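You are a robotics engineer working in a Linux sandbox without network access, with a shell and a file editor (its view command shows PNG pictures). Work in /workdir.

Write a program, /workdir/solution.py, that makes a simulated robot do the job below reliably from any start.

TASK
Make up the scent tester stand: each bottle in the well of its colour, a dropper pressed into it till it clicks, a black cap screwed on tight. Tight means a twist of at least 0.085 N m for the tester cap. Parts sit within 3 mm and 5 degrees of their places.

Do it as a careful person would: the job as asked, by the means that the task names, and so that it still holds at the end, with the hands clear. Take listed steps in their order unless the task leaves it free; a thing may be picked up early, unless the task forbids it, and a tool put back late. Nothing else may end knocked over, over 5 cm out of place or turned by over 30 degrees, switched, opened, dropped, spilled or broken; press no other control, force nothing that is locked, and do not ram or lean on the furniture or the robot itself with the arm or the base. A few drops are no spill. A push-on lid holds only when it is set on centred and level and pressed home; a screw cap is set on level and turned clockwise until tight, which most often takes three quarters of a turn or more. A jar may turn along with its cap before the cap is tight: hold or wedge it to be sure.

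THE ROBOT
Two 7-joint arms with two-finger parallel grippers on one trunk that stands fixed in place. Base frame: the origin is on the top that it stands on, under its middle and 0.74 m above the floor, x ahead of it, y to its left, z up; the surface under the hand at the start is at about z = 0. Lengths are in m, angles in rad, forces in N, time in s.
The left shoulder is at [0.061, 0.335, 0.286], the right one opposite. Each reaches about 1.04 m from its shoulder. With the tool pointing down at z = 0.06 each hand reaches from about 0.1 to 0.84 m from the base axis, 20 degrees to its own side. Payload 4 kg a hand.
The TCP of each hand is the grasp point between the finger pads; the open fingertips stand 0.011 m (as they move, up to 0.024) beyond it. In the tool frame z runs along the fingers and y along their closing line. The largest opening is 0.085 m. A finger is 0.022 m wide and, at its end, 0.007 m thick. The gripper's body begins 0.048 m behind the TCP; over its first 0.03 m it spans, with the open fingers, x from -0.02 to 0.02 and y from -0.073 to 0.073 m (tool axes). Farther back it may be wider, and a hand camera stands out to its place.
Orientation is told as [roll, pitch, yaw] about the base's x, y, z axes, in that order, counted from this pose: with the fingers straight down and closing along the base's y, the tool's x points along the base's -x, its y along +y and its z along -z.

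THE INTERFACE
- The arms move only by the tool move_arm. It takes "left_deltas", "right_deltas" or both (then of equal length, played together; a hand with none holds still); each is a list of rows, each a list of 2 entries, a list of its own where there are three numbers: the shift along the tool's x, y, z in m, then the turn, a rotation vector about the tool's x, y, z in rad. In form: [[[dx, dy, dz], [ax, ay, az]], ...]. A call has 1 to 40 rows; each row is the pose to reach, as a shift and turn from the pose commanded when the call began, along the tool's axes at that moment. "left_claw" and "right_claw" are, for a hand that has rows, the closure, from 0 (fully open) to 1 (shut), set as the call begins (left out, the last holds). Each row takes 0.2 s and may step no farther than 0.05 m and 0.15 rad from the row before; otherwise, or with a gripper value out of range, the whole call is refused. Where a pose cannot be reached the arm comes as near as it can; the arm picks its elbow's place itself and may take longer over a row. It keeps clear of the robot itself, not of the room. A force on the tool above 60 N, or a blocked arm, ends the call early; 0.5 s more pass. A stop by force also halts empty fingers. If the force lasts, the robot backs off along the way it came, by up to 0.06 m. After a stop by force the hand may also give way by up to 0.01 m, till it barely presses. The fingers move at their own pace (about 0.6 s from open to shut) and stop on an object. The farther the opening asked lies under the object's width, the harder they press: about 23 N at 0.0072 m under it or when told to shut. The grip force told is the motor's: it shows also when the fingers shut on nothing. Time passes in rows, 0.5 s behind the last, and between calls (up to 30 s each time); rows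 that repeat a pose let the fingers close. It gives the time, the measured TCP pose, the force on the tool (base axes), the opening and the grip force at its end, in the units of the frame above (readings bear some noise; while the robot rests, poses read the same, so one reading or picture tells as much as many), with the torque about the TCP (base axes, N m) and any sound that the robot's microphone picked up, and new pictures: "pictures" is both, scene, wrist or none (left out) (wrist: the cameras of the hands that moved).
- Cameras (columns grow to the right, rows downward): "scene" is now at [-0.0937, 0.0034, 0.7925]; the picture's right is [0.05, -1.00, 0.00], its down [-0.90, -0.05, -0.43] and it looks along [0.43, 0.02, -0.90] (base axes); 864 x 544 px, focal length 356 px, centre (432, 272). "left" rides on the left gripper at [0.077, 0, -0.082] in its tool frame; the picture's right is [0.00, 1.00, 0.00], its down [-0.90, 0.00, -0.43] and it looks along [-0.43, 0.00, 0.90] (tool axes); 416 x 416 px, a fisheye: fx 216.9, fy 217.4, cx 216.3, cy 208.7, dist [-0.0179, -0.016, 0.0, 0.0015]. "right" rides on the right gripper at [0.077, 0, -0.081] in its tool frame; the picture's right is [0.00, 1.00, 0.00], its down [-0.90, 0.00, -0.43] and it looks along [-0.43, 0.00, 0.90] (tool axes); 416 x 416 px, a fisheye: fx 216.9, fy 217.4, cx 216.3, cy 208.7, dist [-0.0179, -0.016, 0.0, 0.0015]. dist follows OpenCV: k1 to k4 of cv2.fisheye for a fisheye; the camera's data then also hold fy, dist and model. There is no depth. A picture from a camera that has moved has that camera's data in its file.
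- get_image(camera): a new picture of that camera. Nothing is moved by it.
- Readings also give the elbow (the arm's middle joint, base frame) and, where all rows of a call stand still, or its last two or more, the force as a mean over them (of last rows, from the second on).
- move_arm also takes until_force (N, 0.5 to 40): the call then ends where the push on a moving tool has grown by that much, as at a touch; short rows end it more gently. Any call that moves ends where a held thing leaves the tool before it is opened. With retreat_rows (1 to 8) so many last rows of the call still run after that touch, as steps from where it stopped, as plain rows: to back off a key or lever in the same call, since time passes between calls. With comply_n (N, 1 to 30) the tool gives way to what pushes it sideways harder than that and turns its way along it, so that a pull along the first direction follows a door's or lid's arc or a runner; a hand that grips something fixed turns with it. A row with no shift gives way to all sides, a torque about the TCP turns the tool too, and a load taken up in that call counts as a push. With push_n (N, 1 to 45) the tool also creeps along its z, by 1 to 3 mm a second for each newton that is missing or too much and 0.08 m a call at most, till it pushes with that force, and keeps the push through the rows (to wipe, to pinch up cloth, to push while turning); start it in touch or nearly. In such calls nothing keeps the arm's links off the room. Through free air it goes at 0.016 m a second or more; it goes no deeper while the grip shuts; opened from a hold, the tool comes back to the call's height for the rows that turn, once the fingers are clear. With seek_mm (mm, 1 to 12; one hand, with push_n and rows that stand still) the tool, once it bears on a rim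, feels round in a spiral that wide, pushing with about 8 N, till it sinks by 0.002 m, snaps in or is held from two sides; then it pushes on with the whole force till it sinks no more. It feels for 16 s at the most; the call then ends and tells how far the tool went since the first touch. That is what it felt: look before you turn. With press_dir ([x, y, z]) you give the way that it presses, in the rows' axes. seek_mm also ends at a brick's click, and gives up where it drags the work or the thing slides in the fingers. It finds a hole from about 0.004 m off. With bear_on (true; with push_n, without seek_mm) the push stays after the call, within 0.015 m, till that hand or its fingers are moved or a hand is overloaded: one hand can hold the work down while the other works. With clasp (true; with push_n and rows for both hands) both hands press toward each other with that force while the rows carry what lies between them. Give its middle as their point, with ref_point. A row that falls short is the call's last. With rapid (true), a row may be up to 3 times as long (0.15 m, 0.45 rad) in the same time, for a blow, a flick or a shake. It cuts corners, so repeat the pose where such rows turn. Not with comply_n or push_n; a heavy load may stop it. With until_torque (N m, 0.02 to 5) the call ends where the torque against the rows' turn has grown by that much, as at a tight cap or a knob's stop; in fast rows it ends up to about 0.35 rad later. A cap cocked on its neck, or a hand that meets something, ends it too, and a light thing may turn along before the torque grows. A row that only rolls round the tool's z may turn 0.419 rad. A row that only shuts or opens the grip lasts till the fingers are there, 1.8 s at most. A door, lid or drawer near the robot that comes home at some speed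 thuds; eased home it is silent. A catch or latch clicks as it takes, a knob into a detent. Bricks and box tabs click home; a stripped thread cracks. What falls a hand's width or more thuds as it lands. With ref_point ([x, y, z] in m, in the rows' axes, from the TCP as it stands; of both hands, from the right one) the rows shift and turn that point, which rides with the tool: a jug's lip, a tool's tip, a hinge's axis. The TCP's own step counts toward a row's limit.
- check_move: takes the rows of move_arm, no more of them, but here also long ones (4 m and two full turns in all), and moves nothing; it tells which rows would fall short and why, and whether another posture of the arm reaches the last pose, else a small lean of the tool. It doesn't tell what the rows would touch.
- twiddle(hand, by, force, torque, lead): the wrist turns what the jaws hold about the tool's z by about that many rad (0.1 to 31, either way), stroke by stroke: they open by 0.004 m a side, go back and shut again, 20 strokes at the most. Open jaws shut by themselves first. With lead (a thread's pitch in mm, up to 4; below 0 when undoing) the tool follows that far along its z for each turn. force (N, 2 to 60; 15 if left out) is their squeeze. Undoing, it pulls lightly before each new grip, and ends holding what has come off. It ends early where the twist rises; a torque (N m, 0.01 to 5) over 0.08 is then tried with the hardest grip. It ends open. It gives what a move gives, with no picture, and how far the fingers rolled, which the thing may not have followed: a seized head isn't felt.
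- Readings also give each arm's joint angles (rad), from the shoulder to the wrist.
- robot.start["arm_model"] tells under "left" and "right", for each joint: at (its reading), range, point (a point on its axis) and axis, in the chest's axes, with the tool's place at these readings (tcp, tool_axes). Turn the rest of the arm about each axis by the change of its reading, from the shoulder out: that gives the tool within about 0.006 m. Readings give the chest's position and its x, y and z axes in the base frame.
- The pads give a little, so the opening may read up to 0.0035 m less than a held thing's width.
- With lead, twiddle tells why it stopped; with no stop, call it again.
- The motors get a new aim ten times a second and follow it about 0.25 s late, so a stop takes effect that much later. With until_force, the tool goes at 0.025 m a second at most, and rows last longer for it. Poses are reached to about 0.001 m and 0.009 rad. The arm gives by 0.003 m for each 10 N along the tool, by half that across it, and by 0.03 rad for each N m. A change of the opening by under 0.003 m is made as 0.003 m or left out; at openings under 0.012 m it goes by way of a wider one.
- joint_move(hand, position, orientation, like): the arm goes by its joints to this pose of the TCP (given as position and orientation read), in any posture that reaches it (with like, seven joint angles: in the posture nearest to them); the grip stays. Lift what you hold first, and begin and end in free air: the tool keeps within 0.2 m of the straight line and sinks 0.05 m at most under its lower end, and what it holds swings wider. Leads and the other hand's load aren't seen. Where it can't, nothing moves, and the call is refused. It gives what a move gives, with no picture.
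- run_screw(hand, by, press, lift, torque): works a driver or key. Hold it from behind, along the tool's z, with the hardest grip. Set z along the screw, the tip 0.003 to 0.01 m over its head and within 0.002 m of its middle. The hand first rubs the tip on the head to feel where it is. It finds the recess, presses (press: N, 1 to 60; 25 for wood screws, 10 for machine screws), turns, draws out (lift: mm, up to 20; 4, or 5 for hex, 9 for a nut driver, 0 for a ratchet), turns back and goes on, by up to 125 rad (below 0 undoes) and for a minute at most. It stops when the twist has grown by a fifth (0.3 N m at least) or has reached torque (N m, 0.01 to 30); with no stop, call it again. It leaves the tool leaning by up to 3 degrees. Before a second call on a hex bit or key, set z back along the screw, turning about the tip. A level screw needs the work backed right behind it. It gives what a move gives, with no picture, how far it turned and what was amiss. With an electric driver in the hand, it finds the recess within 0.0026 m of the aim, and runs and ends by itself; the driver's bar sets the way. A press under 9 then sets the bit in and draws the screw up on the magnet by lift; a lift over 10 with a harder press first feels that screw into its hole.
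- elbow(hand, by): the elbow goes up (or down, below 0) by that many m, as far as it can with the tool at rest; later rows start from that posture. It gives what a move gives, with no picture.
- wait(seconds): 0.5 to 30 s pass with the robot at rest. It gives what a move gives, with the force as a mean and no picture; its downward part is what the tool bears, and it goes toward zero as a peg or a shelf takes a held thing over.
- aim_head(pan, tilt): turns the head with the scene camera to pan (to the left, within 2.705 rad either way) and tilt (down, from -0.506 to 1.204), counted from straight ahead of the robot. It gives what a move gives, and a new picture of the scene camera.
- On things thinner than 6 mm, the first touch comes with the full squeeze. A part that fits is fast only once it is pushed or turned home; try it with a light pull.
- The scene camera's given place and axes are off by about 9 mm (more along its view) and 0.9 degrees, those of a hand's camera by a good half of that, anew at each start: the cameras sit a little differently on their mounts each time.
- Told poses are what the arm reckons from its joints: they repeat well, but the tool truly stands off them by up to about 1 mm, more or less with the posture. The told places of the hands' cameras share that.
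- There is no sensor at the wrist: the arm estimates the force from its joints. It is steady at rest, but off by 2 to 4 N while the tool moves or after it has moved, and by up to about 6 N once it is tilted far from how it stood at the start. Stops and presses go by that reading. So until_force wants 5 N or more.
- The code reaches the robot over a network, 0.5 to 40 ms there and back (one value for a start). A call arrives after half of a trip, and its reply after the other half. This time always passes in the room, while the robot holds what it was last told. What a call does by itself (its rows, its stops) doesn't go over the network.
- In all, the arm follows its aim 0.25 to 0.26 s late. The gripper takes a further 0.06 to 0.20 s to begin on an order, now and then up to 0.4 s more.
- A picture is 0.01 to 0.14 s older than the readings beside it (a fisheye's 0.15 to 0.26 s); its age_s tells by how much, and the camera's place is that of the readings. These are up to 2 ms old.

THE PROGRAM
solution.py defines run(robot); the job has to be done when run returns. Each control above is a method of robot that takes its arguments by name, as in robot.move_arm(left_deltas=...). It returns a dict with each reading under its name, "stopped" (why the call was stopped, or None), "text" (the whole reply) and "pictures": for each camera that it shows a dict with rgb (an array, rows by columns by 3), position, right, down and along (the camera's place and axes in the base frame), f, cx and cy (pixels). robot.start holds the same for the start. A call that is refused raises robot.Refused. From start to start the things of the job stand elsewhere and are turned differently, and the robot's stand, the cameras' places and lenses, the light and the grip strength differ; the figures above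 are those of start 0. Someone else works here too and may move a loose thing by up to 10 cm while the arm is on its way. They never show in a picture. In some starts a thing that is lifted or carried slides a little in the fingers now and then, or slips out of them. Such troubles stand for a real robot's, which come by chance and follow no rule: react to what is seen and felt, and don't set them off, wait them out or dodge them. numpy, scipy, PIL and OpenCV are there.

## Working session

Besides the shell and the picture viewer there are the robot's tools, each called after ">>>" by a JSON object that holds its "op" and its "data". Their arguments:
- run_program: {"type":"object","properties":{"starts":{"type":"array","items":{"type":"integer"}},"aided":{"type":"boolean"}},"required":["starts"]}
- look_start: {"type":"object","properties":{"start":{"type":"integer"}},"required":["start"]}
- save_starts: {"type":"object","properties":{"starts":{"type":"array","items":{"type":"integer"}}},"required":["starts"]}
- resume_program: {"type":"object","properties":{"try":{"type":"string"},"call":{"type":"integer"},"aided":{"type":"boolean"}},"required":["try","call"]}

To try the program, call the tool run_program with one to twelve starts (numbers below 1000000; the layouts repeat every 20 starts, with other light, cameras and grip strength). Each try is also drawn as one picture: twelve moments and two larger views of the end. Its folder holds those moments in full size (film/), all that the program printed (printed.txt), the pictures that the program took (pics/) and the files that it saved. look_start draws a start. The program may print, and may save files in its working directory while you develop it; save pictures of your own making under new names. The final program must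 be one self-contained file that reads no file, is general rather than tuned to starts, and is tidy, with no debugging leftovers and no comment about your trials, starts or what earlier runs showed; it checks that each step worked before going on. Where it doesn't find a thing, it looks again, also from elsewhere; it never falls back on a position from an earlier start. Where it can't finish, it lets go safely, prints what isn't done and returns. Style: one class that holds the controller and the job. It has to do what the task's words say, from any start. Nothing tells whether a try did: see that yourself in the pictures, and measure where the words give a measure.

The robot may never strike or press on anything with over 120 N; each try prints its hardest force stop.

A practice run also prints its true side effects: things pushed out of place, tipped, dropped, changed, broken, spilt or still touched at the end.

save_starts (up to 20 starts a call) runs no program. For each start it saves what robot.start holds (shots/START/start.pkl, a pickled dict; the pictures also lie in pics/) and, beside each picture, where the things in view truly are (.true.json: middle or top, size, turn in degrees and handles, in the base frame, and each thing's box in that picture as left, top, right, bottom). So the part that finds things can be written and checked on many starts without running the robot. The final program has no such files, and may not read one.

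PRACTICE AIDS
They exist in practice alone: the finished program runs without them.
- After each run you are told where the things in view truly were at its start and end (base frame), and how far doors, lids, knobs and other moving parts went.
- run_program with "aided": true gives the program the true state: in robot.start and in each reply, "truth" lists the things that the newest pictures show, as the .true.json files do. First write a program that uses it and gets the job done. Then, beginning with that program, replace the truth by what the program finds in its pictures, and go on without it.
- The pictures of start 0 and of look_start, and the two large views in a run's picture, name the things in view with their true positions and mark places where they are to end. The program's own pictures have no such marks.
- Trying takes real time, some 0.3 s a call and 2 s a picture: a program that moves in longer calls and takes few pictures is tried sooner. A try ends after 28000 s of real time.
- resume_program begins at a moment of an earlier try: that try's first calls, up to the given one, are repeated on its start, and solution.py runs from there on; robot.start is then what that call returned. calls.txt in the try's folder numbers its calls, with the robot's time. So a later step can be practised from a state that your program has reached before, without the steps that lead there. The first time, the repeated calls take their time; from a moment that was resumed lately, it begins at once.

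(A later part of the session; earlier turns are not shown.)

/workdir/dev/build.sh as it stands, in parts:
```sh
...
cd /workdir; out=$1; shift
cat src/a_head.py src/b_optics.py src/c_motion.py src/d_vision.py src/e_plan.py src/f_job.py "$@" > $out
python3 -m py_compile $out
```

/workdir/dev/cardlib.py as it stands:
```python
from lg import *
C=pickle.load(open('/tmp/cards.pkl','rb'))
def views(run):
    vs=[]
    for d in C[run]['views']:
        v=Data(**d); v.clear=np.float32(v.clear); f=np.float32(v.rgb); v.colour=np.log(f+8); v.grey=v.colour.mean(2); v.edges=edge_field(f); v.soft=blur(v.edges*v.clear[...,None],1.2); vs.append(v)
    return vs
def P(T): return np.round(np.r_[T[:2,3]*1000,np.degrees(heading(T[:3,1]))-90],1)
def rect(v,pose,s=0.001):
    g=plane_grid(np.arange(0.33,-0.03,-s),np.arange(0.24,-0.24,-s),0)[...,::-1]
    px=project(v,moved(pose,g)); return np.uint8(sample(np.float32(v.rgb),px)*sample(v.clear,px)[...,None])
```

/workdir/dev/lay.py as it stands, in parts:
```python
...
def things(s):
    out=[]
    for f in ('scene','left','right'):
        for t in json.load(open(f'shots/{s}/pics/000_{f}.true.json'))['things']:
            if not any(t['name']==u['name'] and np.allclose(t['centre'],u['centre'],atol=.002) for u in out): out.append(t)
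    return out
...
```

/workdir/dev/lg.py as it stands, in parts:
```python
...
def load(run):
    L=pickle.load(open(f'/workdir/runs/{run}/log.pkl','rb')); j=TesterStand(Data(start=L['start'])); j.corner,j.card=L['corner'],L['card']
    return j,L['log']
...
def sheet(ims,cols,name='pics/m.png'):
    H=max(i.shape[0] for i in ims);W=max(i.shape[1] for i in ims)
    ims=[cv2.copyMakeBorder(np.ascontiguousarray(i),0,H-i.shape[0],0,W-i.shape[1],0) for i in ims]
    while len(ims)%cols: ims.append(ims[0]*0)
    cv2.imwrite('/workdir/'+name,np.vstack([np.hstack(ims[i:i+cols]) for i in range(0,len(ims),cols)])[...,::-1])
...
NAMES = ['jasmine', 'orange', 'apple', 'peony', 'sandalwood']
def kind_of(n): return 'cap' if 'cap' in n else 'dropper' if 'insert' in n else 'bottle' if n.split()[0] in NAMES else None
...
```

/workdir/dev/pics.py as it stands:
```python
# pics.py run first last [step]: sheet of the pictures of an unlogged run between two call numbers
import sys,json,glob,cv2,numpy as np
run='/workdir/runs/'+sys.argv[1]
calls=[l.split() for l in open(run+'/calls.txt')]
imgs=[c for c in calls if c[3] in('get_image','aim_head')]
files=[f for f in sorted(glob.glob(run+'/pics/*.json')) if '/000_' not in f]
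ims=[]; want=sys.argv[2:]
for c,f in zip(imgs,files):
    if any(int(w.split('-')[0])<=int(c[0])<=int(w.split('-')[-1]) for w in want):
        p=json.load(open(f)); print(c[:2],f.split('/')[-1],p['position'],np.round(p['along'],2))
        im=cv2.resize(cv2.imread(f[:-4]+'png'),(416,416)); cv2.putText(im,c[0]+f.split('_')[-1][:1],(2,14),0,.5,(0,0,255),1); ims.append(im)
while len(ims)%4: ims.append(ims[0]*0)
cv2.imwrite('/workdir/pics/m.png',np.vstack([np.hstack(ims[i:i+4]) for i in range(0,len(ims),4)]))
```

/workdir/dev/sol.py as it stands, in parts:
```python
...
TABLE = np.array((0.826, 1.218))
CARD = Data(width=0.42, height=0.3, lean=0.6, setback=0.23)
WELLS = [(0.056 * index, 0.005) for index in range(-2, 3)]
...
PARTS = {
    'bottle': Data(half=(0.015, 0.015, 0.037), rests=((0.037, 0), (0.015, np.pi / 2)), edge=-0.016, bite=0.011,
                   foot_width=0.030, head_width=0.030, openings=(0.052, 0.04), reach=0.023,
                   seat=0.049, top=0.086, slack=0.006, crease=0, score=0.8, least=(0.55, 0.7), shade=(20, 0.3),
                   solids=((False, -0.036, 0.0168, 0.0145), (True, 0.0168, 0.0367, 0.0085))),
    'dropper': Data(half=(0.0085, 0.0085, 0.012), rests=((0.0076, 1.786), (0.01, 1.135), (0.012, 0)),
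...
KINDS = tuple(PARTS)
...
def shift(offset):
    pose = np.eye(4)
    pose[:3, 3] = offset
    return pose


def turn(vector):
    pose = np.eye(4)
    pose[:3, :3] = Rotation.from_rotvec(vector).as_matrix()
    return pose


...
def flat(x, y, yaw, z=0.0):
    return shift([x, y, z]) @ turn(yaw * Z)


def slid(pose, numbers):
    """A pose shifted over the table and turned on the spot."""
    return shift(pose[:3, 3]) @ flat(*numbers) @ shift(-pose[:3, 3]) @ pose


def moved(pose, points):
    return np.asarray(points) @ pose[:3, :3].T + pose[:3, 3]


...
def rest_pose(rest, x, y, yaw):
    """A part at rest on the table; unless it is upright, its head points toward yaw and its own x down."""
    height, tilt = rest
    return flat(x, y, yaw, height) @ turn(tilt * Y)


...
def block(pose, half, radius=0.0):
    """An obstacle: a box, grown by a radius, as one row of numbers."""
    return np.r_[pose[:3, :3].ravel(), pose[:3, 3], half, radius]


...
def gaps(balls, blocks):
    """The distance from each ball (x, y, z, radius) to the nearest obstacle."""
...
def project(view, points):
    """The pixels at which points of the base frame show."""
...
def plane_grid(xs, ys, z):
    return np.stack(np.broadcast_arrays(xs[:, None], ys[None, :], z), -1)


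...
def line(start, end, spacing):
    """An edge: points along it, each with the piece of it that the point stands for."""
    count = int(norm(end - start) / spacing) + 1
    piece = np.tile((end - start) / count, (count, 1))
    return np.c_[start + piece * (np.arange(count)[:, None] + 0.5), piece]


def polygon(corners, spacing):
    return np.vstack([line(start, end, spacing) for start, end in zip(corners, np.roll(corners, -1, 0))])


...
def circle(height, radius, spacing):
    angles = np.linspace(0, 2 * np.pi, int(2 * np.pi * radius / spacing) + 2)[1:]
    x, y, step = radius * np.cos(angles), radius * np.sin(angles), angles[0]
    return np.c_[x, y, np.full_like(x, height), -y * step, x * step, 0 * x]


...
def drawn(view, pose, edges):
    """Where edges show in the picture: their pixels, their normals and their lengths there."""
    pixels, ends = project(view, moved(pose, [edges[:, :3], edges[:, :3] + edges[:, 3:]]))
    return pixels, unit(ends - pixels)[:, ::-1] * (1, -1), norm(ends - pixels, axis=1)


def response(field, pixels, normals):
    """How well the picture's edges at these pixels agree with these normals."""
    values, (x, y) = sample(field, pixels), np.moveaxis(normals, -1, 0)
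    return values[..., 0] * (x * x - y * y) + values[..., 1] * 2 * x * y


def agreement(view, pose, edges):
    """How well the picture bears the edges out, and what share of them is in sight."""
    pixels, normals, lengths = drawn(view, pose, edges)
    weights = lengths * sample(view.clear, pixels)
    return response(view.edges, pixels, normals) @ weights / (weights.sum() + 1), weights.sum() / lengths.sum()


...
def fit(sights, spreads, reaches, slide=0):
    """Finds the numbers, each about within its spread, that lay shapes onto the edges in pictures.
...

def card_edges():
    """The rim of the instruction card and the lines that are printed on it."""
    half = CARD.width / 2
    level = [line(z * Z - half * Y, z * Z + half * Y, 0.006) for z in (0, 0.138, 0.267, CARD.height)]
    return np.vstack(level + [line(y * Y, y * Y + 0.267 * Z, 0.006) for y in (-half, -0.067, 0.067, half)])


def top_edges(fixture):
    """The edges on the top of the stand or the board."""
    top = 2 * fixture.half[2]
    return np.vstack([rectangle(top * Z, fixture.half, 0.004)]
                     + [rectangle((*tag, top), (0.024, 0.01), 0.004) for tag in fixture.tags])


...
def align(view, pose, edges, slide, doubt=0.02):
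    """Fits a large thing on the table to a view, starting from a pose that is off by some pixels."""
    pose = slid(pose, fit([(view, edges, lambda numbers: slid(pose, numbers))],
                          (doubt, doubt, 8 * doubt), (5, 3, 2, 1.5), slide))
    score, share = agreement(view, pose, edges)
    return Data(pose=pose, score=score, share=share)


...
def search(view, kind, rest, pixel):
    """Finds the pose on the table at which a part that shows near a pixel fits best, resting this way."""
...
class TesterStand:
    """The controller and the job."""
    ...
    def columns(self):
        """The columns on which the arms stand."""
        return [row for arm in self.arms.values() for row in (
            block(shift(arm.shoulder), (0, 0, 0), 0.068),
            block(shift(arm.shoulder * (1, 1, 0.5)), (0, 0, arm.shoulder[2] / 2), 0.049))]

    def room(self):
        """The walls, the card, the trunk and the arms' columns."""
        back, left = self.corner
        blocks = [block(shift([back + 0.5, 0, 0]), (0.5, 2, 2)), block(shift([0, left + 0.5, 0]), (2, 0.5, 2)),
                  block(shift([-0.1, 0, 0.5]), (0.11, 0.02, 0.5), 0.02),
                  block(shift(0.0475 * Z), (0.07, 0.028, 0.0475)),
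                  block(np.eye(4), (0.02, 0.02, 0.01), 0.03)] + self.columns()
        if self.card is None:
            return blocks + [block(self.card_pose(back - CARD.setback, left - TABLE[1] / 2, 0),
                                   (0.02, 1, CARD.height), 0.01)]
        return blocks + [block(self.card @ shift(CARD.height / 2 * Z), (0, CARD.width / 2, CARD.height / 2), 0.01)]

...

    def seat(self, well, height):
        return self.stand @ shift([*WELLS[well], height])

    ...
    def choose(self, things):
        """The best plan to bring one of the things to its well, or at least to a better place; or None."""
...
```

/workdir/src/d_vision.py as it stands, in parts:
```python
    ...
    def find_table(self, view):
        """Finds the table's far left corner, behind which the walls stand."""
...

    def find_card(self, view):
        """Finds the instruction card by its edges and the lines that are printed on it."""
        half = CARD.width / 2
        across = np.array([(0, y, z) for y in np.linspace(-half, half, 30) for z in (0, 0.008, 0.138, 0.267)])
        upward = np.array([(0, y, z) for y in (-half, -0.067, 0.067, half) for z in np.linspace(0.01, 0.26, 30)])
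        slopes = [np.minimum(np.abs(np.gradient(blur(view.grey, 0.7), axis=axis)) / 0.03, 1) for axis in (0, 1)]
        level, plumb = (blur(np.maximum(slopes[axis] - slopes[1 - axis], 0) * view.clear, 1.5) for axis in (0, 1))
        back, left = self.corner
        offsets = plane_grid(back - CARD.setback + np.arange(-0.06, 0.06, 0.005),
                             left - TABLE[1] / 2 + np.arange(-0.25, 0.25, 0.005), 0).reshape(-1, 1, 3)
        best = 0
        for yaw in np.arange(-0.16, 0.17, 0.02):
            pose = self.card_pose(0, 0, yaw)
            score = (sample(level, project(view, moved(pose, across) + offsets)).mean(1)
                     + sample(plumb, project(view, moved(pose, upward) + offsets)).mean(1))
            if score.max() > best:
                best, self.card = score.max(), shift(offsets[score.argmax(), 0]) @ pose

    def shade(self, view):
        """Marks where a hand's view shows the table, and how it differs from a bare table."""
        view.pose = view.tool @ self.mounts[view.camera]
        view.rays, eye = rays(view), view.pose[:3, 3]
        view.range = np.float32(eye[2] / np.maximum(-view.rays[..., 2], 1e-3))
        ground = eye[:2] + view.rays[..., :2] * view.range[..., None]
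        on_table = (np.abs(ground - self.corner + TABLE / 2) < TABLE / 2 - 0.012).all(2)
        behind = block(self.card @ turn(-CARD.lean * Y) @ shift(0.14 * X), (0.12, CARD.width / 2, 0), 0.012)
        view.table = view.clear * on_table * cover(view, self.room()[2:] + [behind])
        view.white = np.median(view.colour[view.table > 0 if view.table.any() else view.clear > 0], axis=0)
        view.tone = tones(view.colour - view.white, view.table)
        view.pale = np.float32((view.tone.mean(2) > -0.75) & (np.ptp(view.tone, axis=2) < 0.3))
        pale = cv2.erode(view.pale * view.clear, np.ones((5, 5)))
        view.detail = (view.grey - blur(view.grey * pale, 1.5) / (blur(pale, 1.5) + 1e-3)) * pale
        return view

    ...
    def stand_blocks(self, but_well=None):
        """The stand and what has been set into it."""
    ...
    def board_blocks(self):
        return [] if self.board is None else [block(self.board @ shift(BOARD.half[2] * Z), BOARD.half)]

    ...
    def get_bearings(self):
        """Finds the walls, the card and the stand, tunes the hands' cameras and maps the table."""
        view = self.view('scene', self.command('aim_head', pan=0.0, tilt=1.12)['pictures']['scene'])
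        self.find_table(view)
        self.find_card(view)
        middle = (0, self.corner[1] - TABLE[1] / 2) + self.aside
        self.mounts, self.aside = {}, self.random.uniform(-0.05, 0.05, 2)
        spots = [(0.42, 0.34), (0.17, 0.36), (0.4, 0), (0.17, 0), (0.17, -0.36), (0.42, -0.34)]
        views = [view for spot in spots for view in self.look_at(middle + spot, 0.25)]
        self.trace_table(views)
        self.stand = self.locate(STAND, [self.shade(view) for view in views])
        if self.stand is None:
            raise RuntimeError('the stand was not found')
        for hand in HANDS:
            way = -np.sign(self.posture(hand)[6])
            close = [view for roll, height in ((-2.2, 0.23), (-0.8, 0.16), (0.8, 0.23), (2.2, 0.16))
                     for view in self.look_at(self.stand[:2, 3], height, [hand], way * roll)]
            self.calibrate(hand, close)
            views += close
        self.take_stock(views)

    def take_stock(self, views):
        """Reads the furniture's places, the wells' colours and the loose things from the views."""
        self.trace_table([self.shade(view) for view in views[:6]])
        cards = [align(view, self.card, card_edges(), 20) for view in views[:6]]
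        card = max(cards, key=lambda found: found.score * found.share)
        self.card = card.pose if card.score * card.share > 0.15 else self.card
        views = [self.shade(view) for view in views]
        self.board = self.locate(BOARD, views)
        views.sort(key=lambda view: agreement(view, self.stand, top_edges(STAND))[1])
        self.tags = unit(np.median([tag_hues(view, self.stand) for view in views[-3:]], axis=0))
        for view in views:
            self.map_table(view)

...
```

View /workdir/pics/m.png

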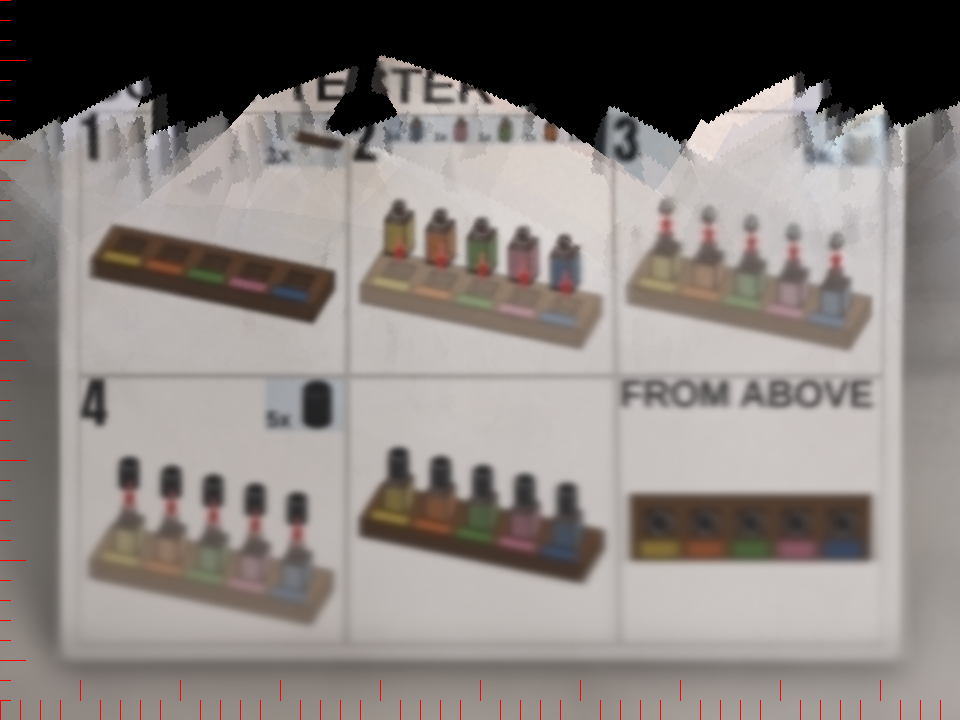

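```bash
cd /workdir; python3 - <<'EOF'
import re
p='src/a_head.py'; s=open(p).read()
s=s.replace("CARD = Data(width=0.42, height=0.3, lean=0.6, setback=0.23)","CARD = Data(width=0.42, height=0.315, lean=0.485, setback=0.22)")
open(p,'w').write(s)
p='src/b_optics.py'; s=open(p).read()
a=s.index("def card_edges():"); b=s.index("def top_edges")
s=s[:a]+'''def card_edges():
    """The rim of the instruction card, the frames that are printed on it and its drawing from above."""
    half = CARD.width / 2
    level = [line(z * Z - half * Y, z * Z + half * Y, 0.006) for z in (0, 0.142, 0.275, CARD.height)]
    plumb = [line(y * Y, y * Y + 0.275 * Z, 0.006) for y in (-half, -0.067, 0.067, half)]
    drawing = polygon(np.array([(0, -0.075, 0.05), (0, -0.075, 0.083), (0, -0.196, 0.083), (0, -0.196, 0.05)]), 0.003)
    return np.vstack(level + plumb + [drawing])


'''+s[b:]
open(p,'w').write(s)
p='src/d_vision.py'; s=open(p).read()
a=s.index("    def find_card(self, view):"); b=s.index("    def shade(self")
s=s[:a]+'''    def find_card(self, views, reach, swing):
        """Searches the views for the instruction card, within a reach and a swing of where it is expected."""
        edges, best, most = card_edges(), self.card, 0
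        offsets = plane_grid(*[np.arange(-far, far, 0.004) for far in reach], 0).reshape(-1, 1, 3)
        for pose in [slid(self.card, (0, 0, yaw)) for yaw in np.arange(-swing, swing + 0.01, 0.02)]:
            scores = 0
            for view in views:
                _, normals, lengths = drawn(view, pose, edges)
                pixels = project(view, moved(pose, edges[:, :3]) + offsets)
                scores = scores + response(view.soft, pixels, normals) @ np.minimum(lengths, 3)
            if scores.max() > most:
                best, most = shift(offsets[scores.argmax(), 0]) @ pose, scores.max()
        sights = [(view, edges, lambda numbers: slid(best, numbers)) for view in views]
        self.card = slid(best, fit(sights, (0.01, 0.01, 0.05), (3, 2, 1.5)))

'''+s[b:]
s=s.replace('''        self.find_card(view)
''','''        self.card = flat(*self.corner - (CARD.setback, TABLE[1] / 2), 0) @ turn(CARD.lean * Y)
        self.find_card([view], (0.06, 0.25), 0.16)
''')
s=s.replace('''        cards = [align(view, self.card, card_edges(), 20) for view in views[:6]]
        card = max(cards, key=lambda found: found.score * found.share)
        self.card = card.pose if card.score * card.share > 0.15 else self.card
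''','''        self.find_card(views, (0.04, 0.048), 0.06)
''')
open(p,'w').write(s)
p='src/c_motion.py'; s=open(p).read()
a=s.index("        blocks = [block(shift([back + 0.5"); b=s.index("    def seat(self")
s=s[:a]+'''        return [block(shift([back + 0.5, 0, 0]), (0.5, 2, 2)), block(shift([0, left + 0.5, 0]), (2, 0.5, 2)),
                block(self.card @ shift(CARD.height / 2 * Z), (0, CARD.width / 2, CARD.height / 2), 0.01),
                block(shift([-0.1, 0, 0.5]), (0.11, 0.02, 0.5), 0.02), block(shift(0.0475 * Z), (0.07, 0.028, 0.0475)),
                block(np.eye(4), (0.02, 0.02, 0.01), 0.03)] + self.columns()

'''+s[b:]
open(p,'w').write(s)
EOF
grep -n "card_pose\|room()\[" src/*.py dev/log.py dev/aid.py dev/fake.py dev/stress*.py; dev/build.sh dev/sol.py; awk 'length>120' dev/sol.py; cd dev; export OMP_NUM_THREADS=1; cat > t_card4.py <<'EOF'
from cardlib import *
import json,time,tracemalloc
ims=[]; res={}
for run in C:
    k=int(run.split('start')[1])
    try: st=pickle.load(open(f'/workdir/runs/{run}/log.pkl','rb'))['start']
    except FileNotFoundError: st=pickle.load(open(f'/workdir/shots/{k}/start.pkl','rb'))
    j=TesterStand(Data(start=st)); f=sorted(glob.glob(f'/workdir/runs/{run}/pics/*scene.json'))[1]; p=json.load(open(f)); p['rgb']=cv2.imread(f[:-4]+'png')[...,::-1]
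    v=j.view('scene',p); j.find_table(v); t=time.time()
    j.card = flat(*j.corner - (CARD.setback, TABLE[1] / 2), 0) @ turn(CARD.lean * Y); c00=j.card; j.find_card([v],(0.06,0.25),0.16); c0=j.card; t1=time.time()
    vs=views(run); t2=time.time(); j.find_card(vs,(0.04,0.048),0.06); T=j.card; res[run]=T
    sc=np.array([agreement(u,T,card_edges()) for u in vs])
    print(run[4:],'nominal',(P(T)-P(c00)).round(),'scene',(P(c0)-P(T)).round(),'old',(P(C[run]['card'])-P(T)).round(),'agree %.2f'%(sc[:,0]@sc[:,1]/sc[:,1].sum()),'set %.3f'%(C[run]['corner'][0]-T[0,3]),'%.1f %.1f'%(t1-t,time.time()-t2),flush=True)
    if len(ims)<6:
        v.rgb=p['rgb']; ims.append(np.ascontiguousarray(rect(v,c0)))
        for e in card_edges(): cv2.circle(ims[-1],(int(round((0.24-e[1])*1000)),int(round((0.33-e[2])*1000))),0,(255,0,0),-1)
sheet(ims,3); pickle.dump(res,open('/tmp/cardfit2.pkl','wb'))
EOF
python3 t_card4.py | sed 's/  */ /g; s/\. / /g; s/\.\]/]/g'
```

```text
src/d_vision.py:94:        view.table = view.clear * on_table * cover(view, self.room()[2:] + [behind])
start2 nominal [-19 -36 -0] scene [24 -5 1] old [-0 -9 0] agree 0.63 set 0.244 2.0 2.2
start3 nominal [-10 -15 -0] scene [ 9 -18 2] old [-1 3 1] agree 0.64 set 0.230 1.9 2.2
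start4 nominal [ -13 -105 6] scene [ 9 8 -0] old [4 0 0] agree 0.68 set 0.233 1.7 2.3
start5 nominal [-50 -12 2] scene [12 15 1] old [-2 -0 0] agree 0.65 set 0.279 2.0 2.3
start6 nominal [-44 -52 1] scene [14 -1 0] old [ 0 -2 -0] agree 0.78 set 0.269 1.8 2.4
start7 nominal [-35 -80 3] scene [ 5 -7 1] old [-0 0 0] agree 0.76 set 0.255 2.0 2.4
start8 nominal [ 11 -42 0] scene [-16 8 1] old [-1 2 -0] agree 0.81 set 0.209 2.0 2.4
start9 nominal [ 27 -89 0] scene [-11 21 -0] old [-0 4 -0] agree 0.79 set 0.203 2.0 2.4
start0 nominal [ -2 -57 -0] scene [-3 3 0] old [0 3 0] agree 0.77 set 0.222 2.0 2.5
start1 nominal [-24 -0 1] scene [ 28 -24 2] old [0 5 0] agree 0.75 set 0.249 2.0 2.4
start10 nominal [ -1 -24 -2] scene [13 -8 1] old [-2 2 0] agree 0.83 set 0.221 1.9 2.4
start11 nominal [11 7 -1] scene [ 1 -0 -1] old [-0 -2 0] agree 0.83 set 0.209 2.0 2.3
start12 nominal [-9 74 3] scene [ 8 16 -1] old [-0 -2 -0] agree 0.72 set 0.234 2.0 2.4
start13 nominal [ 2 -39 -0] scene [4 5 1] old [-0 4 0] agree 0.90 set 0.218 2.0 2.3
start14 nominal [ 4 -36 -0] scene [ 3 6 -1] old [-0 -6 -0] agree 0.66 set 0.216 2.0 2.4
start15 nominal [ 7 -29 -5] scene [-16 7 -0] old [-0 1 0] agree 0.89 set 0.213 1.9 2.3
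start16 nominal [ 3 -0 -1] scene [-4 13 -1] old [-1 -2 0] agree 0.66 set 0.217 1.9 2.2
start17 nominal [ 13 -50 2] scene [ 0 -4 -1] old [-1 -5 0] agree 0.71 set 0.207 1.9 2.2
start18 nominal [-16 -19 0] scene [11 4 -0] old [ 0 -7 0] agree 0.68 set 0.236 1.9 2.3
start19 nominal [ 14 -44 1] scene [ 5 11 0] old [-1 7 -0] agree 0.90 set 0.206 1.9 2.4
start102 nominal [ -9 -60 -0] scene [8 6 0] old [ 0 -4 -0] agree 0.61 set 0.229 2.0 2.3
start103 nominal [ -4 -21 -0] scene [ 5 -7 1] old [-0 -0 -0] agree 0.93 set 0.224 1.9 2.3
start104 nominal [ -8 -71 6] scene [-5 4 0] old [ 0 -1 -0] agree 0.85 set 0.228 1.9 2.4
start105 nominal [-34 13 2] scene [-2 8 1] old [-1 -0 0] agree 0.82 set 0.255 2.0 2.2
start106 nominal [ 5 -51 1] scene [4 9 0] old [ 0 -1 0] agree 0.81 set 0.215 1.9 2.1
start107 nominal [-25 -94 3] scene [-5 13 -1] old [-0 -7 0] agree 0.67 set 0.240 1.9 2.1
start108 nominal [-10 -80 0] scene [ 8 16 0] old [-0 -2 -0] agree 0.68 set 0.230 1.8 2.2
start109 nominal [ 17 -70 0] scene [-0 -8 -1] old [ 1 -1 -0] agree 0.67 set 0.223 1.9 2.3
start200 nominal [ 53 -27 0] scene [ 8 -3 0] old [-0 -3 0] agree 0.86 set 0.211 1.9 2.3
start201 nominal [ 27 -20 1] scene [-2 2 -0] old [-1 5 0] agree 0.63 set 0.207 1.9 2.4
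start203 nominal [ 1 -20 -0] scene [-3 12 2] old [-1 7 0] agree 0.73 set 0.213 2.1 2.4
start206 nominal [-14 -35 1] scene [ 14 -13 0] old [0 4 0] agree 0.83 set 0.222 2.0 2.2
start207 nominal [ 1 -39 3] scene [ 11 -13 1] old [ 0 -3 0] agree 0.72 set 0.244 1.9 2.3
start208 nominal [ -9 -61 -0] scene [-6 14 -0] old [-1 11 0] agree 0.86 set 0.213 1.9 2.3
start210 nominal [-11 -38 -2] scene [22 3 0] old [2 2 0] agree 0.82 set 0.209 1.9 2.4
start212 nominal [-39 83 3] scene [40 -6 1] old [-0 -0 -0] agree 0.73 set 0.217 2.0 2.4
start214 nominal [ 24 -62 -0] scene [-2 8 -1] old [-1 2 0] agree 0.61 set 0.208 2.0 2.3
start215 nominal [-34 -3 -5] scene [ 8 -30 -0] old [-1 -1 0] agree 0.71 set 0.226 1.9 2.3
start217 nominal [ 34 -64 2] scene [-18 20 -1] old [-1 6 0] agree 0.54 set 0.211 2.0 2.4
start219 nominal [19 -4 1] scene [ 5 -3 -1] old [-2 8 -0] agree 0.72 set 0.211 2.0 2.3
start302 nominal [ 0 -32 -0] scene [-4 11 0] old [ 2 2 -0] agree 0.81 set 0.212 1.9 2.2
start304 nominal [-28 -71 6] scene [8 2 1] old [ 0 4 -0] agree 0.77 set 0.230 1.8 2.2
start305 nominal [-14 8 3] scene [-14 3 0] old [-1 4 0] agree 0.75 set 0.244 1.9 2.3
start309 nominal [ 12 -65 0] scene [ 5 -9 1] old [ 0 2 -0] agree 0.72 set 0.207 1.8 2.2
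start311 nominal [-13 -18 -1] scene [24 0 -0] old [47 11 1] agree 0.59 set 0.207 1.8 2.1
start313 nominal [ -1 -69 -0] scene [ 3 12 -1] old [-1 -3 0] agree 0.60 set 0.215 1.9 2.2
start316 nominal [-18 40 -0] scene [ 9 -8 1] old [-2 -3 -0] agree 0.78 set 0.222 1.8 2.2
start318 nominal [28 28 0] scene [-11 -1 3] old [-1 1 0] agree 0.83 set 0.204 1.9 2.1
start2010 nominal [-7 -4 -2] scene [ 2 -9 -1] old [ -2 -18 0] agree 0.75 set 0.209 1.9 2.2
start2011 nominal [-24 -13 -1] scene [18 5 -1] old [10 10 0] agree 0.67 set 0.208 2.0 2.3
start2001 nominal [ -4 -21 1] scene [-2 9 1] old [-0 4 0] agree 0.71 set 0.206 2.0 2.4
```

View /workdir/pics/m.png

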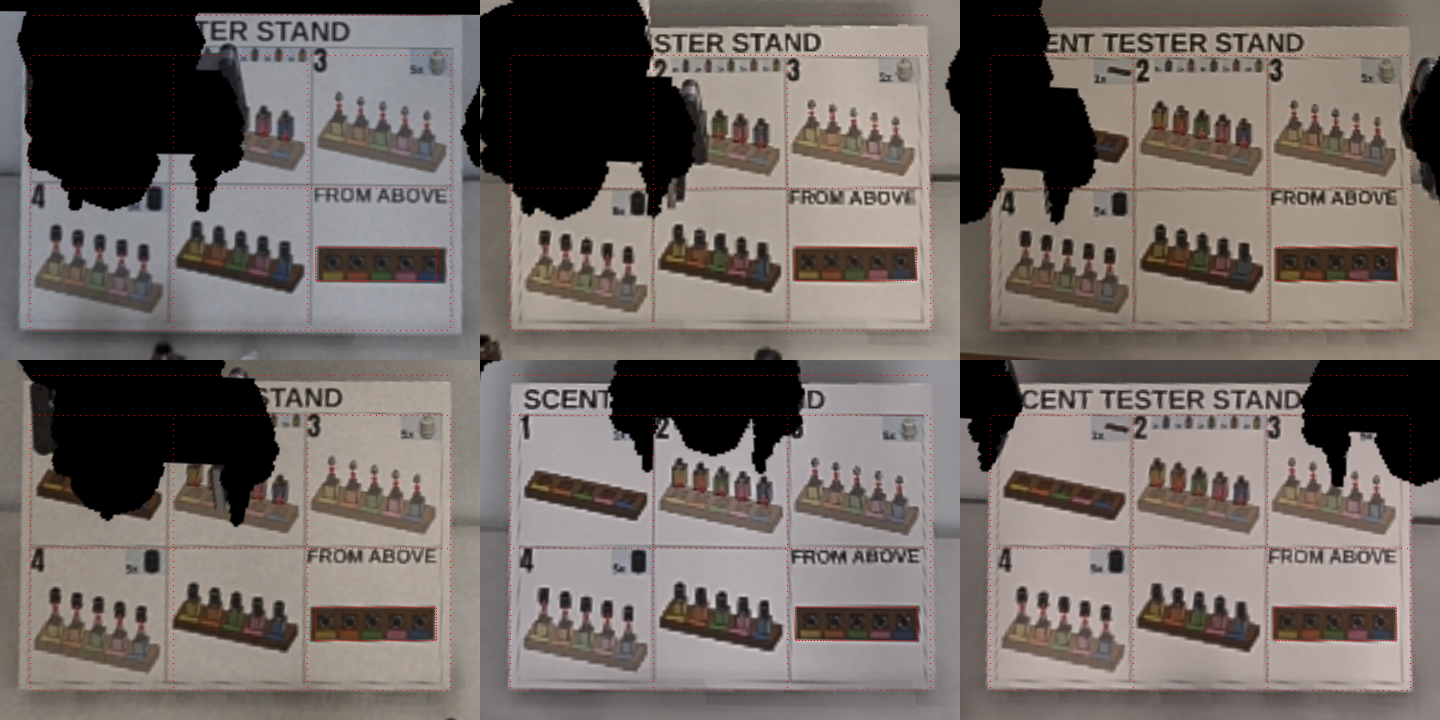

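```bash
cd /workdir; python3 - <<'EOF'
p='src/a_head.py'; s=open(p).read()
s=s.replace("height=0.315, lean","height=0.305, lean")
open(p,'w').write(s)
p='src/d_vision.py'; s=open(p).read()
a=s.index("    def find_card(self, views"); b=s.index("    def shade(self")
s=s[:a]+'''    def find_card(self, views, reach):
        """Searches the views for the instruction card, within a reach (x, y, yaw) of where it is expected."""
        edges, best, most = card_edges(), self.card, 0
        xs, ys, yaws = (np.arange(-far, far + step / 2, step) for far, step in zip(reach, (0.004, 0.004, 0.02)))
        for x, yaw in product(xs, yaws):
            pose, scores = slid(self.card, (x, 0, yaw)), 0
            for view in views:
                _, normals, lengths = drawn(view, pose, edges)
                pixels = project(view, moved(pose, edges[:, :3]) + ys[:, None, None] * Y)
                scores = scores + response(view.soft, pixels, normals) @ np.minimum(lengths, 3)
            if scores.max() > most:
                best, most = shift(ys[scores.argmax()] * Y) @ pose, scores.max()
        sights = [(view, edges, lambda numbers: slid(best, numbers)) for view in views]
        self.card = slid(best, fit(sights, (0.01, 0.01, 0.05), (3, 2, 1.5)))

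'''+s[b:]
s=s.replace("self.find_card([view], (0.06, 0.25), 0.16)","self.find_card([view], (0.08, 0.24, 0.16))").replace("self.find_card(views, (0.04, 0.048), 0.06)","self.find_card(views, (0.052, 0.052, 0.06))")
open(p,'w').write(s)
EOF
dev/build.sh dev/sol.py; cd dev; export OMP_NUM_THREADS=1; cp /tmp/cardfit2.pkl /tmp/cardfit1.pkl; sed -i 's/(0.06,0.25),0.16)/(0.08,0.24,0.16))/; s/(0.04,0.048),0.06)/(0.052,0.052,0.06))/' t_card4.py; python3 t_card4.py > /tmp/c4.txt; tail -2 /tmp/c4.txt;  cat fake.py aid.py | head -150; python3 - <<'EOF'
from cardlib import *
a,b=(pickle.load(open(f'/tmp/cardfit{i}.pkl','rb')) for i in (1,2))
print('max change',np.abs([P(a[r])-P(b[r]) for r in a]).max(0))
import re
print('scene err max',np.abs([[float(x) for x in re.search(r'scene \[(.*?)\]',l).group(1).split()] for l in open('/tmp/c4.txt')]).max(0))
EOF
```

```text
start2011 nominal [-24. -13.  -1.] scene [20.  6. -1.] old [10. 11.  0.] agree 0.66 set 0.208 1.8 3.4
start2001 nominal [ -4. -21.   1.] scene [-2. 10.  1.] old [-0.  4.  0.] agree 0.71 set 0.206 1.9 3.5
import sys,pickle,time,os; sys.path.insert(0,'/workdir/dev')
import importlib
S=importlib.import_module(os.environ.get('MOD','sol_aid')); globals().update(vars(S))
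from lay import things
BOARD={0:(.38,-.065),1:(.41,-.29),2:(.4,-.18),3:(.41,-.18),4:(.4,-.17),5:(.38,-.09),6:(.4,-.27),7:(.34,-.08),8:(.38,-.11),9:(.38,-.15),10:(.3,-.17),11:(.38,-.17),12:(.39,-.15),13:(.39,-.16),14:(.39,-.05),15:(.38,-.17),16:(.37,-.15),17:(.39,-.17),18:(.39,-.26),19:(.29,-.16)}
class Fake:
    class Refused(Exception): pass
    def __init__(s,k,T=None):
        os.chdir('/workdir')
        s.start=pickle.load(open(f'shots/{k}/start.pkl','rb')); s.j=TesterStand(Data(start=s.start)); s.t=0
        s.q={h:s.j.posture(h) for h in HANDS}; s.w={h:.085 for h in HANDS}; s.hold={h:None for h in HANDS}; s.obj=[]; s.turned=0
        s.fixed=[dict(name='dropper board',centre=[*BOARD[k],.007],yaw=0,tilt=0)]
        for t in T or things(k):
            n=t['name'];c=t['centre'];a=np.radians(t['yaw'])
            if 'stand' in n: s.fixed.append(t); s.stand=flat(*c[:2],a)
            elif 'cap' in n: s.obj.append(Data(name=n,kind='cap',pose=rest_pose(PARTS['cap'].rests[0],*c[:2],a+np.pi)))
            elif 'insert' in n: s.obj.append(Data(name=n,kind='dropper',pose=rest_pose(PARTS['dropper'].rests[int(os.environ.get('REST',0))],*c[:2],a)))
            else: s.obj.append(Data(name=n,kind='bottle',pose=rest_pose(PARTS['bottle'].rests[0],*c[:2],a)))
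        os.makedirs(f'/tmp/f{os.getpid()}',exist_ok=True); os.chdir(f'/tmp/f{os.getpid()}')
    def P(s,h): return s.j.forward(h,[s.q[h]])[0][0]
    def ik(s,h,T,q):
        q=np.array(q,float)
        for _ in range(30):
            Ps=s.j.forward(h,np.vstack([q,q+1e-4*np.eye(7)]))[0]
            e=np.concatenate(between(Ps[0],T))
            if norm(e)<1e-5: break
            D=inv(Ps[0])@Ps[1:]; J=np.c_[D[:,:3,3],D[:,2,1],D[:,0,2],D[:,1,0]].T/1e-4
            q+=np.clip(J.T@np.linalg.solve(J@J.T+1e-5*np.eye(6),e),-.3,.3)
        return q
    def reply(s,**k):
        o=dict(t=round(s.t,1),stopped=None,text='')
        for h in HANDS:
            T=s.P(h)
            if s.hold[h]: s.hold[h][0].pose=T@s.hold[h][1]
            o.update({h+'_position':T[:3,3].tolist(),h+'_orientation':Rotation.from_matrix((T@DOWN)[:3,:3]).as_euler('xyz').tolist(),h+'_joint angles':s.q[h].tolist(),h+'_grip_width':s.w[h],h+'_contact_force':0})
        o.update(k); return o
    def aim_head(s,**k): return s.reply(pictures=s.start['pictures'])
    def wait(s,seconds): s.t+=seconds; return s.reply()
    def get_image(s,camera):
        p=dict(s.start['pictures'][camera]); T=s.P(camera); p['position']=moved(T,[.077,0,-.082]); p['rgb']=p['rgb'][:8,:8]
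        tr=[dict(name=o.name,centre=o.pose[:3,3].round(4).tolist(),tilt=0,yaw=np.degrees(heading(o.pose[:3,0 if is_upright(o.pose) else 2]))+180*(o.kind=='cap')) for o in s.obj]
        return dict(pictures={camera:p},truth=tr+s.fixed)
    def joint_move(s,hand,position,orientation,like):
        T=shift(position); T[:3,:3]=Rotation.from_euler('xyz',orientation).as_matrix(); q=s.ik(hand,T@DOWN,like)
        s.t+=.5+2.95*np.abs(q-s.q[hand]).max(); s.q[hand]=q; return s.reply()
    def check_move(s,**k): return dict(text='every row is in reach')
    def twiddle(s,hand,by,**k):
        s.t+=8; s.turned+=by; s.q[hand]=s.ik(hand,s.P(hand)@turn(by*Z)@shift(.001*Z),s.q[hand]); s.w[hand]=.038
        return s.reply(text='torque asked' if s.turned>7 else '',**{'fingers rolled':by})
    def move_arm(s,**k):
        h='left' if 'left_deltas' in k else 'right'; rows=k[h+'_deltas']; assert len(rows)<=40
        T0=s.P(h); extra={}; s.t+=.5+.2*len(rows)+2*('until_force' in k)
        for a,b in rows: s.q[h]=s.ik(h,T0@shift(a)@turn(b),s.q[h])
        if s.hold[h] and 'until_force' in k:
            o=s.hold[h][0]; c=(s.P(h)@s.hold[h][1])[:3,3]; l=moved(inv(s.stand),c)
            if abs(l[0])<.15 and abs(l[1])<.04 and c[2]<PARTS[o.kind].seat: s.q[h]=s.ik(h,shift((PARTS[o.kind].seat-c[2])*Z)@s.P(h),s.q[h]); extra['stopped']='force'; s.turned=0
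        if k.get('push_n',0)>14: extra['heard']='snap'
        c=k.get(h+'_claw')
        if c is not None:
            s.t+=.6; s.reply(); s.w[h]=.085*(1-c)
            if c<1:
                if s.hold[h] and s.hold[h][0].pose[2,3]<.043: o=s.hold[h][0]; o.pose=rested(o.kind,o.pose)
                s.hold[h]=None
            else:
                T=s.P(h); o=min(s.obj,key=lambda o:norm(o.pose[:3,3]-moved(T,.018*Z))); off=inv(T)@o.pose; p=PARTS[o.kind]
                if norm(off[:3,3]-.018*Z)<.035:
                    s.hold[h]=(o,off); s.w[h]=2*p.half[2] if abs(off[1,2])>.7 else p.head_width if off[2,2]<-.9 else p.foot_width if abs(off[0,3])>.012 else 2*p.half[0]
        return s.reply(**extra)
def go(k,T=None,tag=None):
    t=time.time(); r=Fake(k,T); j=Aided(r); j.work()
    tr=open('trace.txt').read(); open(f'/tmp/trace{tag or k}.txt','w').write(tr)
    print('start',tag or k,'cpu %.0f'%(time.time()-t),'relays',tr.count('let_go<set_down'),'parks',tr.count('swing<park'))
if __name__=='__main__' or True:
    for k in sys.argv[1:]: go(int(k))


sideways = lambda *a: 0.0


class Aided(Logged):
    """dev only: truth in place of sight (for the offline mock)"""
    def true(self, view, word):
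        return [t for t in (view.truth or []) if word in t['name']]

    def shade(self, view): return view
    def trace_table(self, views): pass
    def view(self, camera, picture):
        return super().view(camera, picture) if camera == 'scene' else Data(camera=camera, pose=shift(picture['position']))

    def locate(self, fixture, views):
        t = self.true(views[0], 'stand' if fixture is STAND else 'board')[0]
        return flat(*t['centre'][:2], np.radians(t['yaw']))

    def calibrate(self, hand, views): assert views
    def take_stock(self, views):
        self.tags = np.eye(5, 3); self.board = self.locate(BOARD, views); self.map_table(views[0])
    def follow(self, fixture, pose, view): return pose
    def check_held(self, hand, views): return self.pose(hand) @ self.held[hand].offset
    def shows_seated(self, *a): return True

    def let_go(self, hand, opening):
        held = self.held[hand]
        if held is not None:
            self.dropped = self.pose(hand) @ held.offset
        super().let_go(hand, opening)

    def map_table(self, view):
        self.things = [t for t in self.things if hasattr(t, 'name')]
        for t in view.truth or []:
            name, c = t['name'], np.array(t['centre'])
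            kind = kind_of(name)
            if kind is None or c[2] > 0.043:
                continue
            well = NAMES.index(name.split()[0]) if kind == 'bottle' else None
            old = [o for o in self.things if o.name == name]
            yaw = np.radians(t['yaw']) + np.pi * (kind == 'cap')
            pose = rest_pose(min(PARTS[kind].rests, key=lambda r: abs(r[0] - c[2])), *c[:2], yaw)
            if old:
                old[0].pose = pose
            else:
                self.things.append(Data(kind=kind, well=well, pose=pose, name=name, clues=np.zeros(3)))
        return list(self.things)


def run(robot):
    Aided(robot).work()
max change [0.2 0.8 0.1]
scene err max [33. 31.  3.]
```

```bash
cd /workdir/dev; export OMP_NUM_THREADS=1; cat > t_grip.py <<'EOF'
from lg import *
import os
from lay import things as TH
fits=pickle.load(open('/tmp/cardfit2.pkl','rb'))
def world(k):
    run=[r for r in fits if int(r.split('start')[1])%20==k and os.path.exists(f'/workdir/runs/{r}/log.pkl')][-1]
    j,L=load(run); e=next(e for e in L if e['tag']!='look_at'); j.card=fits[run]; j.stand,j.board=e['stand'],e['board']; j.corner=np.array(j.corner)
    j.things=[]
    for t in TH(k):
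        kind=kind_of(t['name'])
        if kind:
            pose=rest_pose(PARTS[kind].rests[0],*t['centre'][:2],np.radians(t['yaw'])+np.pi*(kind=='cap'))
            j.things.append(Data(kind=kind,pose=pose,well=NAMES.index(t['name'].split()[0]) if kind=='bottle' else None,clues=np.zeros(3)))
    return j
def dists(j,t,others):
    R=j.room(); p=np.r_[t.pose[:2,3],0.013,0]
    return np.array([gaps(p,R[:2]),gaps(p,R[2:3])+0.01,gaps(p,R[3:]),gaps(p,j.stand_blocks()[:1]),gaps(p,j.board_blocks()),min([norm(o.pose[:2,3]-p[:2]) for o in others if o is not t]+[1])])
if __name__=='__main__':
    D=[]
    for k in range(20):
        j=world(k); allt=list(j.things); out=[]
        for t in allt:
            d=dists(j,t,allt); D.append(d); lv=KINDS.index(t.kind)
            j.things=[o for o in allt if o is t or KINDS.index(o.kind)>lv]; j.level=[lv+1]*5; j.level[t.well if lv==0 else 2]=lv
            p=j.choose([t]); j.level=[0]*5
            if p is None or p.cost>4: out.append((t.kind,p and round(p.cost,1),(d*1000).round().astype(int).tolist()))
        print(k,out,flush=True)
    print('wall card trunk stand board others'); print((np.percentile(D,[0,1,3,10],axis=0)*1000).round())
EOF
python3 t_grip.py
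```

```text
Traceback (most recent call last):
  File "/workdir/dev/t_grip.py", line 21, in <module>
    j=world(k); allt=list(j.things); out=[]
  File "/workdir/dev/t_grip.py", line 9, in world
    for t in TH(k):
             ~~^^^
  File "/workdir/dev/lay.py", line 5, in things
    for t in json.load(open(f'shots/{s}/pics/000_{f}.true.json'))['things']:
                       ~~~~^^^^^^^^^^^^^^^^^^^^^^^^^^^^^^^^^^^^^
FileNotFoundError: [Errno 2] No such file or directory: 'shots/0/pics/000_scene.true.json'
```

```bash
cd /workdir; export OMP_NUM_THREADS=1; python3 dev/t_grip.py
```

```text
0 []
1 [('cap', np.float64(6.4), [627, 429, 43, 274, 121, 88])]
2 []
3 []
4 []
5 [('dropper', np.float64(6.7), [518, 286, 193, 150, 17, 59])]
6 [('cap', np.float64(6.2), [606, 400, 71, 279, 132, 84])]
7 []
8 []
9 [('cap', np.float64(5.8), [581, 388, 89, 576, 149, 107])]
10 [('cap', np.float64(5.6), [326, 113, 294, 121, 33, 144]), ('cap', np.float64(6.8), [186, 57, 400, 287, 104, 58])]
11 []
12 [('cap', np.float64(5.9), [709, 504, 66, 395, 204, 195]), ('cap', np.float64(5.8), [615, 467, 63, 459, 144, 179])]
13 []
14 []
15 []
16 []
17 [('cap', np.float64(6.9), [616, 437, 54, 262, 172, 226])]
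18 []
19 []
wall card trunk stand board others
[[136.  39.  17.  36.  17.  43.]
 [184.  53.  43.  50.  30.  46.]
 [199.  58.  61.  55.  39.  53.]
 [243.  87. 112.  72.  52.  58.]]
```

```bash
cd /workdir; export OMP_NUM_THREADS=1; cat > dev/t_grip2.py <<'EOF'
from t_grip import *
rng=np.random.default_rng(5); n=0; bad=[]
for k in range(20):
    j=world(k); allt=list(j.things)
    for t in allt:
        lv=KINDS.index(t.kind); home=t.pose
        for rep in range(40):
            a=rng.uniform(0,7); t.pose=slid(home,(*(rng.uniform(0.03,0.1)*np.array([np.cos(a),np.sin(a)])),rng.uniform(-3,3)))
            d=dists(j,t,allt); under=moved(inv(j.card@turn(-CARD.lean*Y)),t.pose[:3,3])
            if d[:5].min()<0.025 or d[5]<0.042 or (under[0]>0 and abs(under[1])<0.21): continue
            n+=1
            if d[:5].min()>0.06 and d[5]>0.06: continue
            if rep%4: n-=0; continue
            j.things=[o for o in allt if o is t or KINDS.index(o.kind)>lv]; j.level=[lv+1]*5; j.level[t.well if lv==0 else 2]=lv
            p=j.choose([t]); j.level=[0]*5
            if p is None: bad.append((k,t.kind,t.pose,j.things)); print(k,t.kind,t.pose[:2,3].round(3),(d*1000).round().astype(int).tolist(),'card frame',under[:2].round(3),flush=True)
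        t.pose=home
print(len(bad),'of',n//4)
EOF
timeout 570 python3 dev/t_grip2.py
```

```text
0 of 2200
```

```bash
cd /workdir; awk '(($2>335 && $2<450) || ($2>680 && $2<760)) && $4!="wait" {printf "%s:%d:%s ", $1,$2,$4}' runs/022_start2011/calls.txt | sed 's/get_image/IMG/g; s/joint_move/J/g; s/move_arm/M/g; s/check_move/C/g; s/twiddle/T/g' | fold -w 220; echo; n=$(awk '$2>700 {print $1; exit}' runs/022_start2011/calls.txt); python3 dev/pics.py 022_start2011 $((n-3))-$((n+32))
```

```text
198:335:M 199:338:J 200:339:M 202:340:IMG 203:345:C 204:346:M 206:347:IMG 207:358:M 208:360:J 209:360:M 211:362:IMG 212:366:C 213:367:M 215:368:IMG 216:377:M 217:378:J 219:379:IMG 220:383:C 221:385:M 223:386:IMG 224:397:
M 225:398:J 227:399:IMG 228:404:C 229:405:M 231:406:IMG 232:416:M 233:422:J 234:425:J 236:426:IMG 237:428:C 238:430:M 240:432:IMG 241:434:C 242:435:M 243:437:M 244:439:M 245:440:M 247:441:IMG 248:446:J 410:681:M 411:683:
M 412:684:M 413:686:M 414:692:J 415:696:J 417:697:IMG 418:701:C 419:703:M 420:704:M 422:705:IMG 423:709:C 424:710:M 425:711:M 426:712:M 427:714:M 428:715:M 429:716:J 430:718:M 432:719:IMG 433:726:J 434:727:M 436:728:IMG 
437:738:J 438:743:J 440:744:IMG 441:747:C 442:749:M 443:750:M 445:751:IMG 446:753:C 447:754:M 448:756:M 449:756:M 450:758:M 452:759:IMG 
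['417', '697.2'] 462_left.json [0.575, -0.0293, 0.2434] [ 0.06  0.61 -0.79]
['422', '705.0'] 467_left.json [0.6037, -0.0297, 0.1249] [-0.06  0.61 -0.79]
['432', '719.1'] 477_left.json [0.5912, 0.0135, 0.2619] [-0.    0.43 -0.9 ]
['436', '728.6'] 481_left.json [0.6144, 0.2882, 0.2765] [ 0.05  0.21 -0.98]
['440', '744.5'] 486_left.json [0.2639, -0.1425, 0.2412] [-0.55 -0.33 -0.77]
['445', '751.2'] 491_left.json [0.2701, -0.174, 0.1265] [-0.61 -0.05 -0.79]
```

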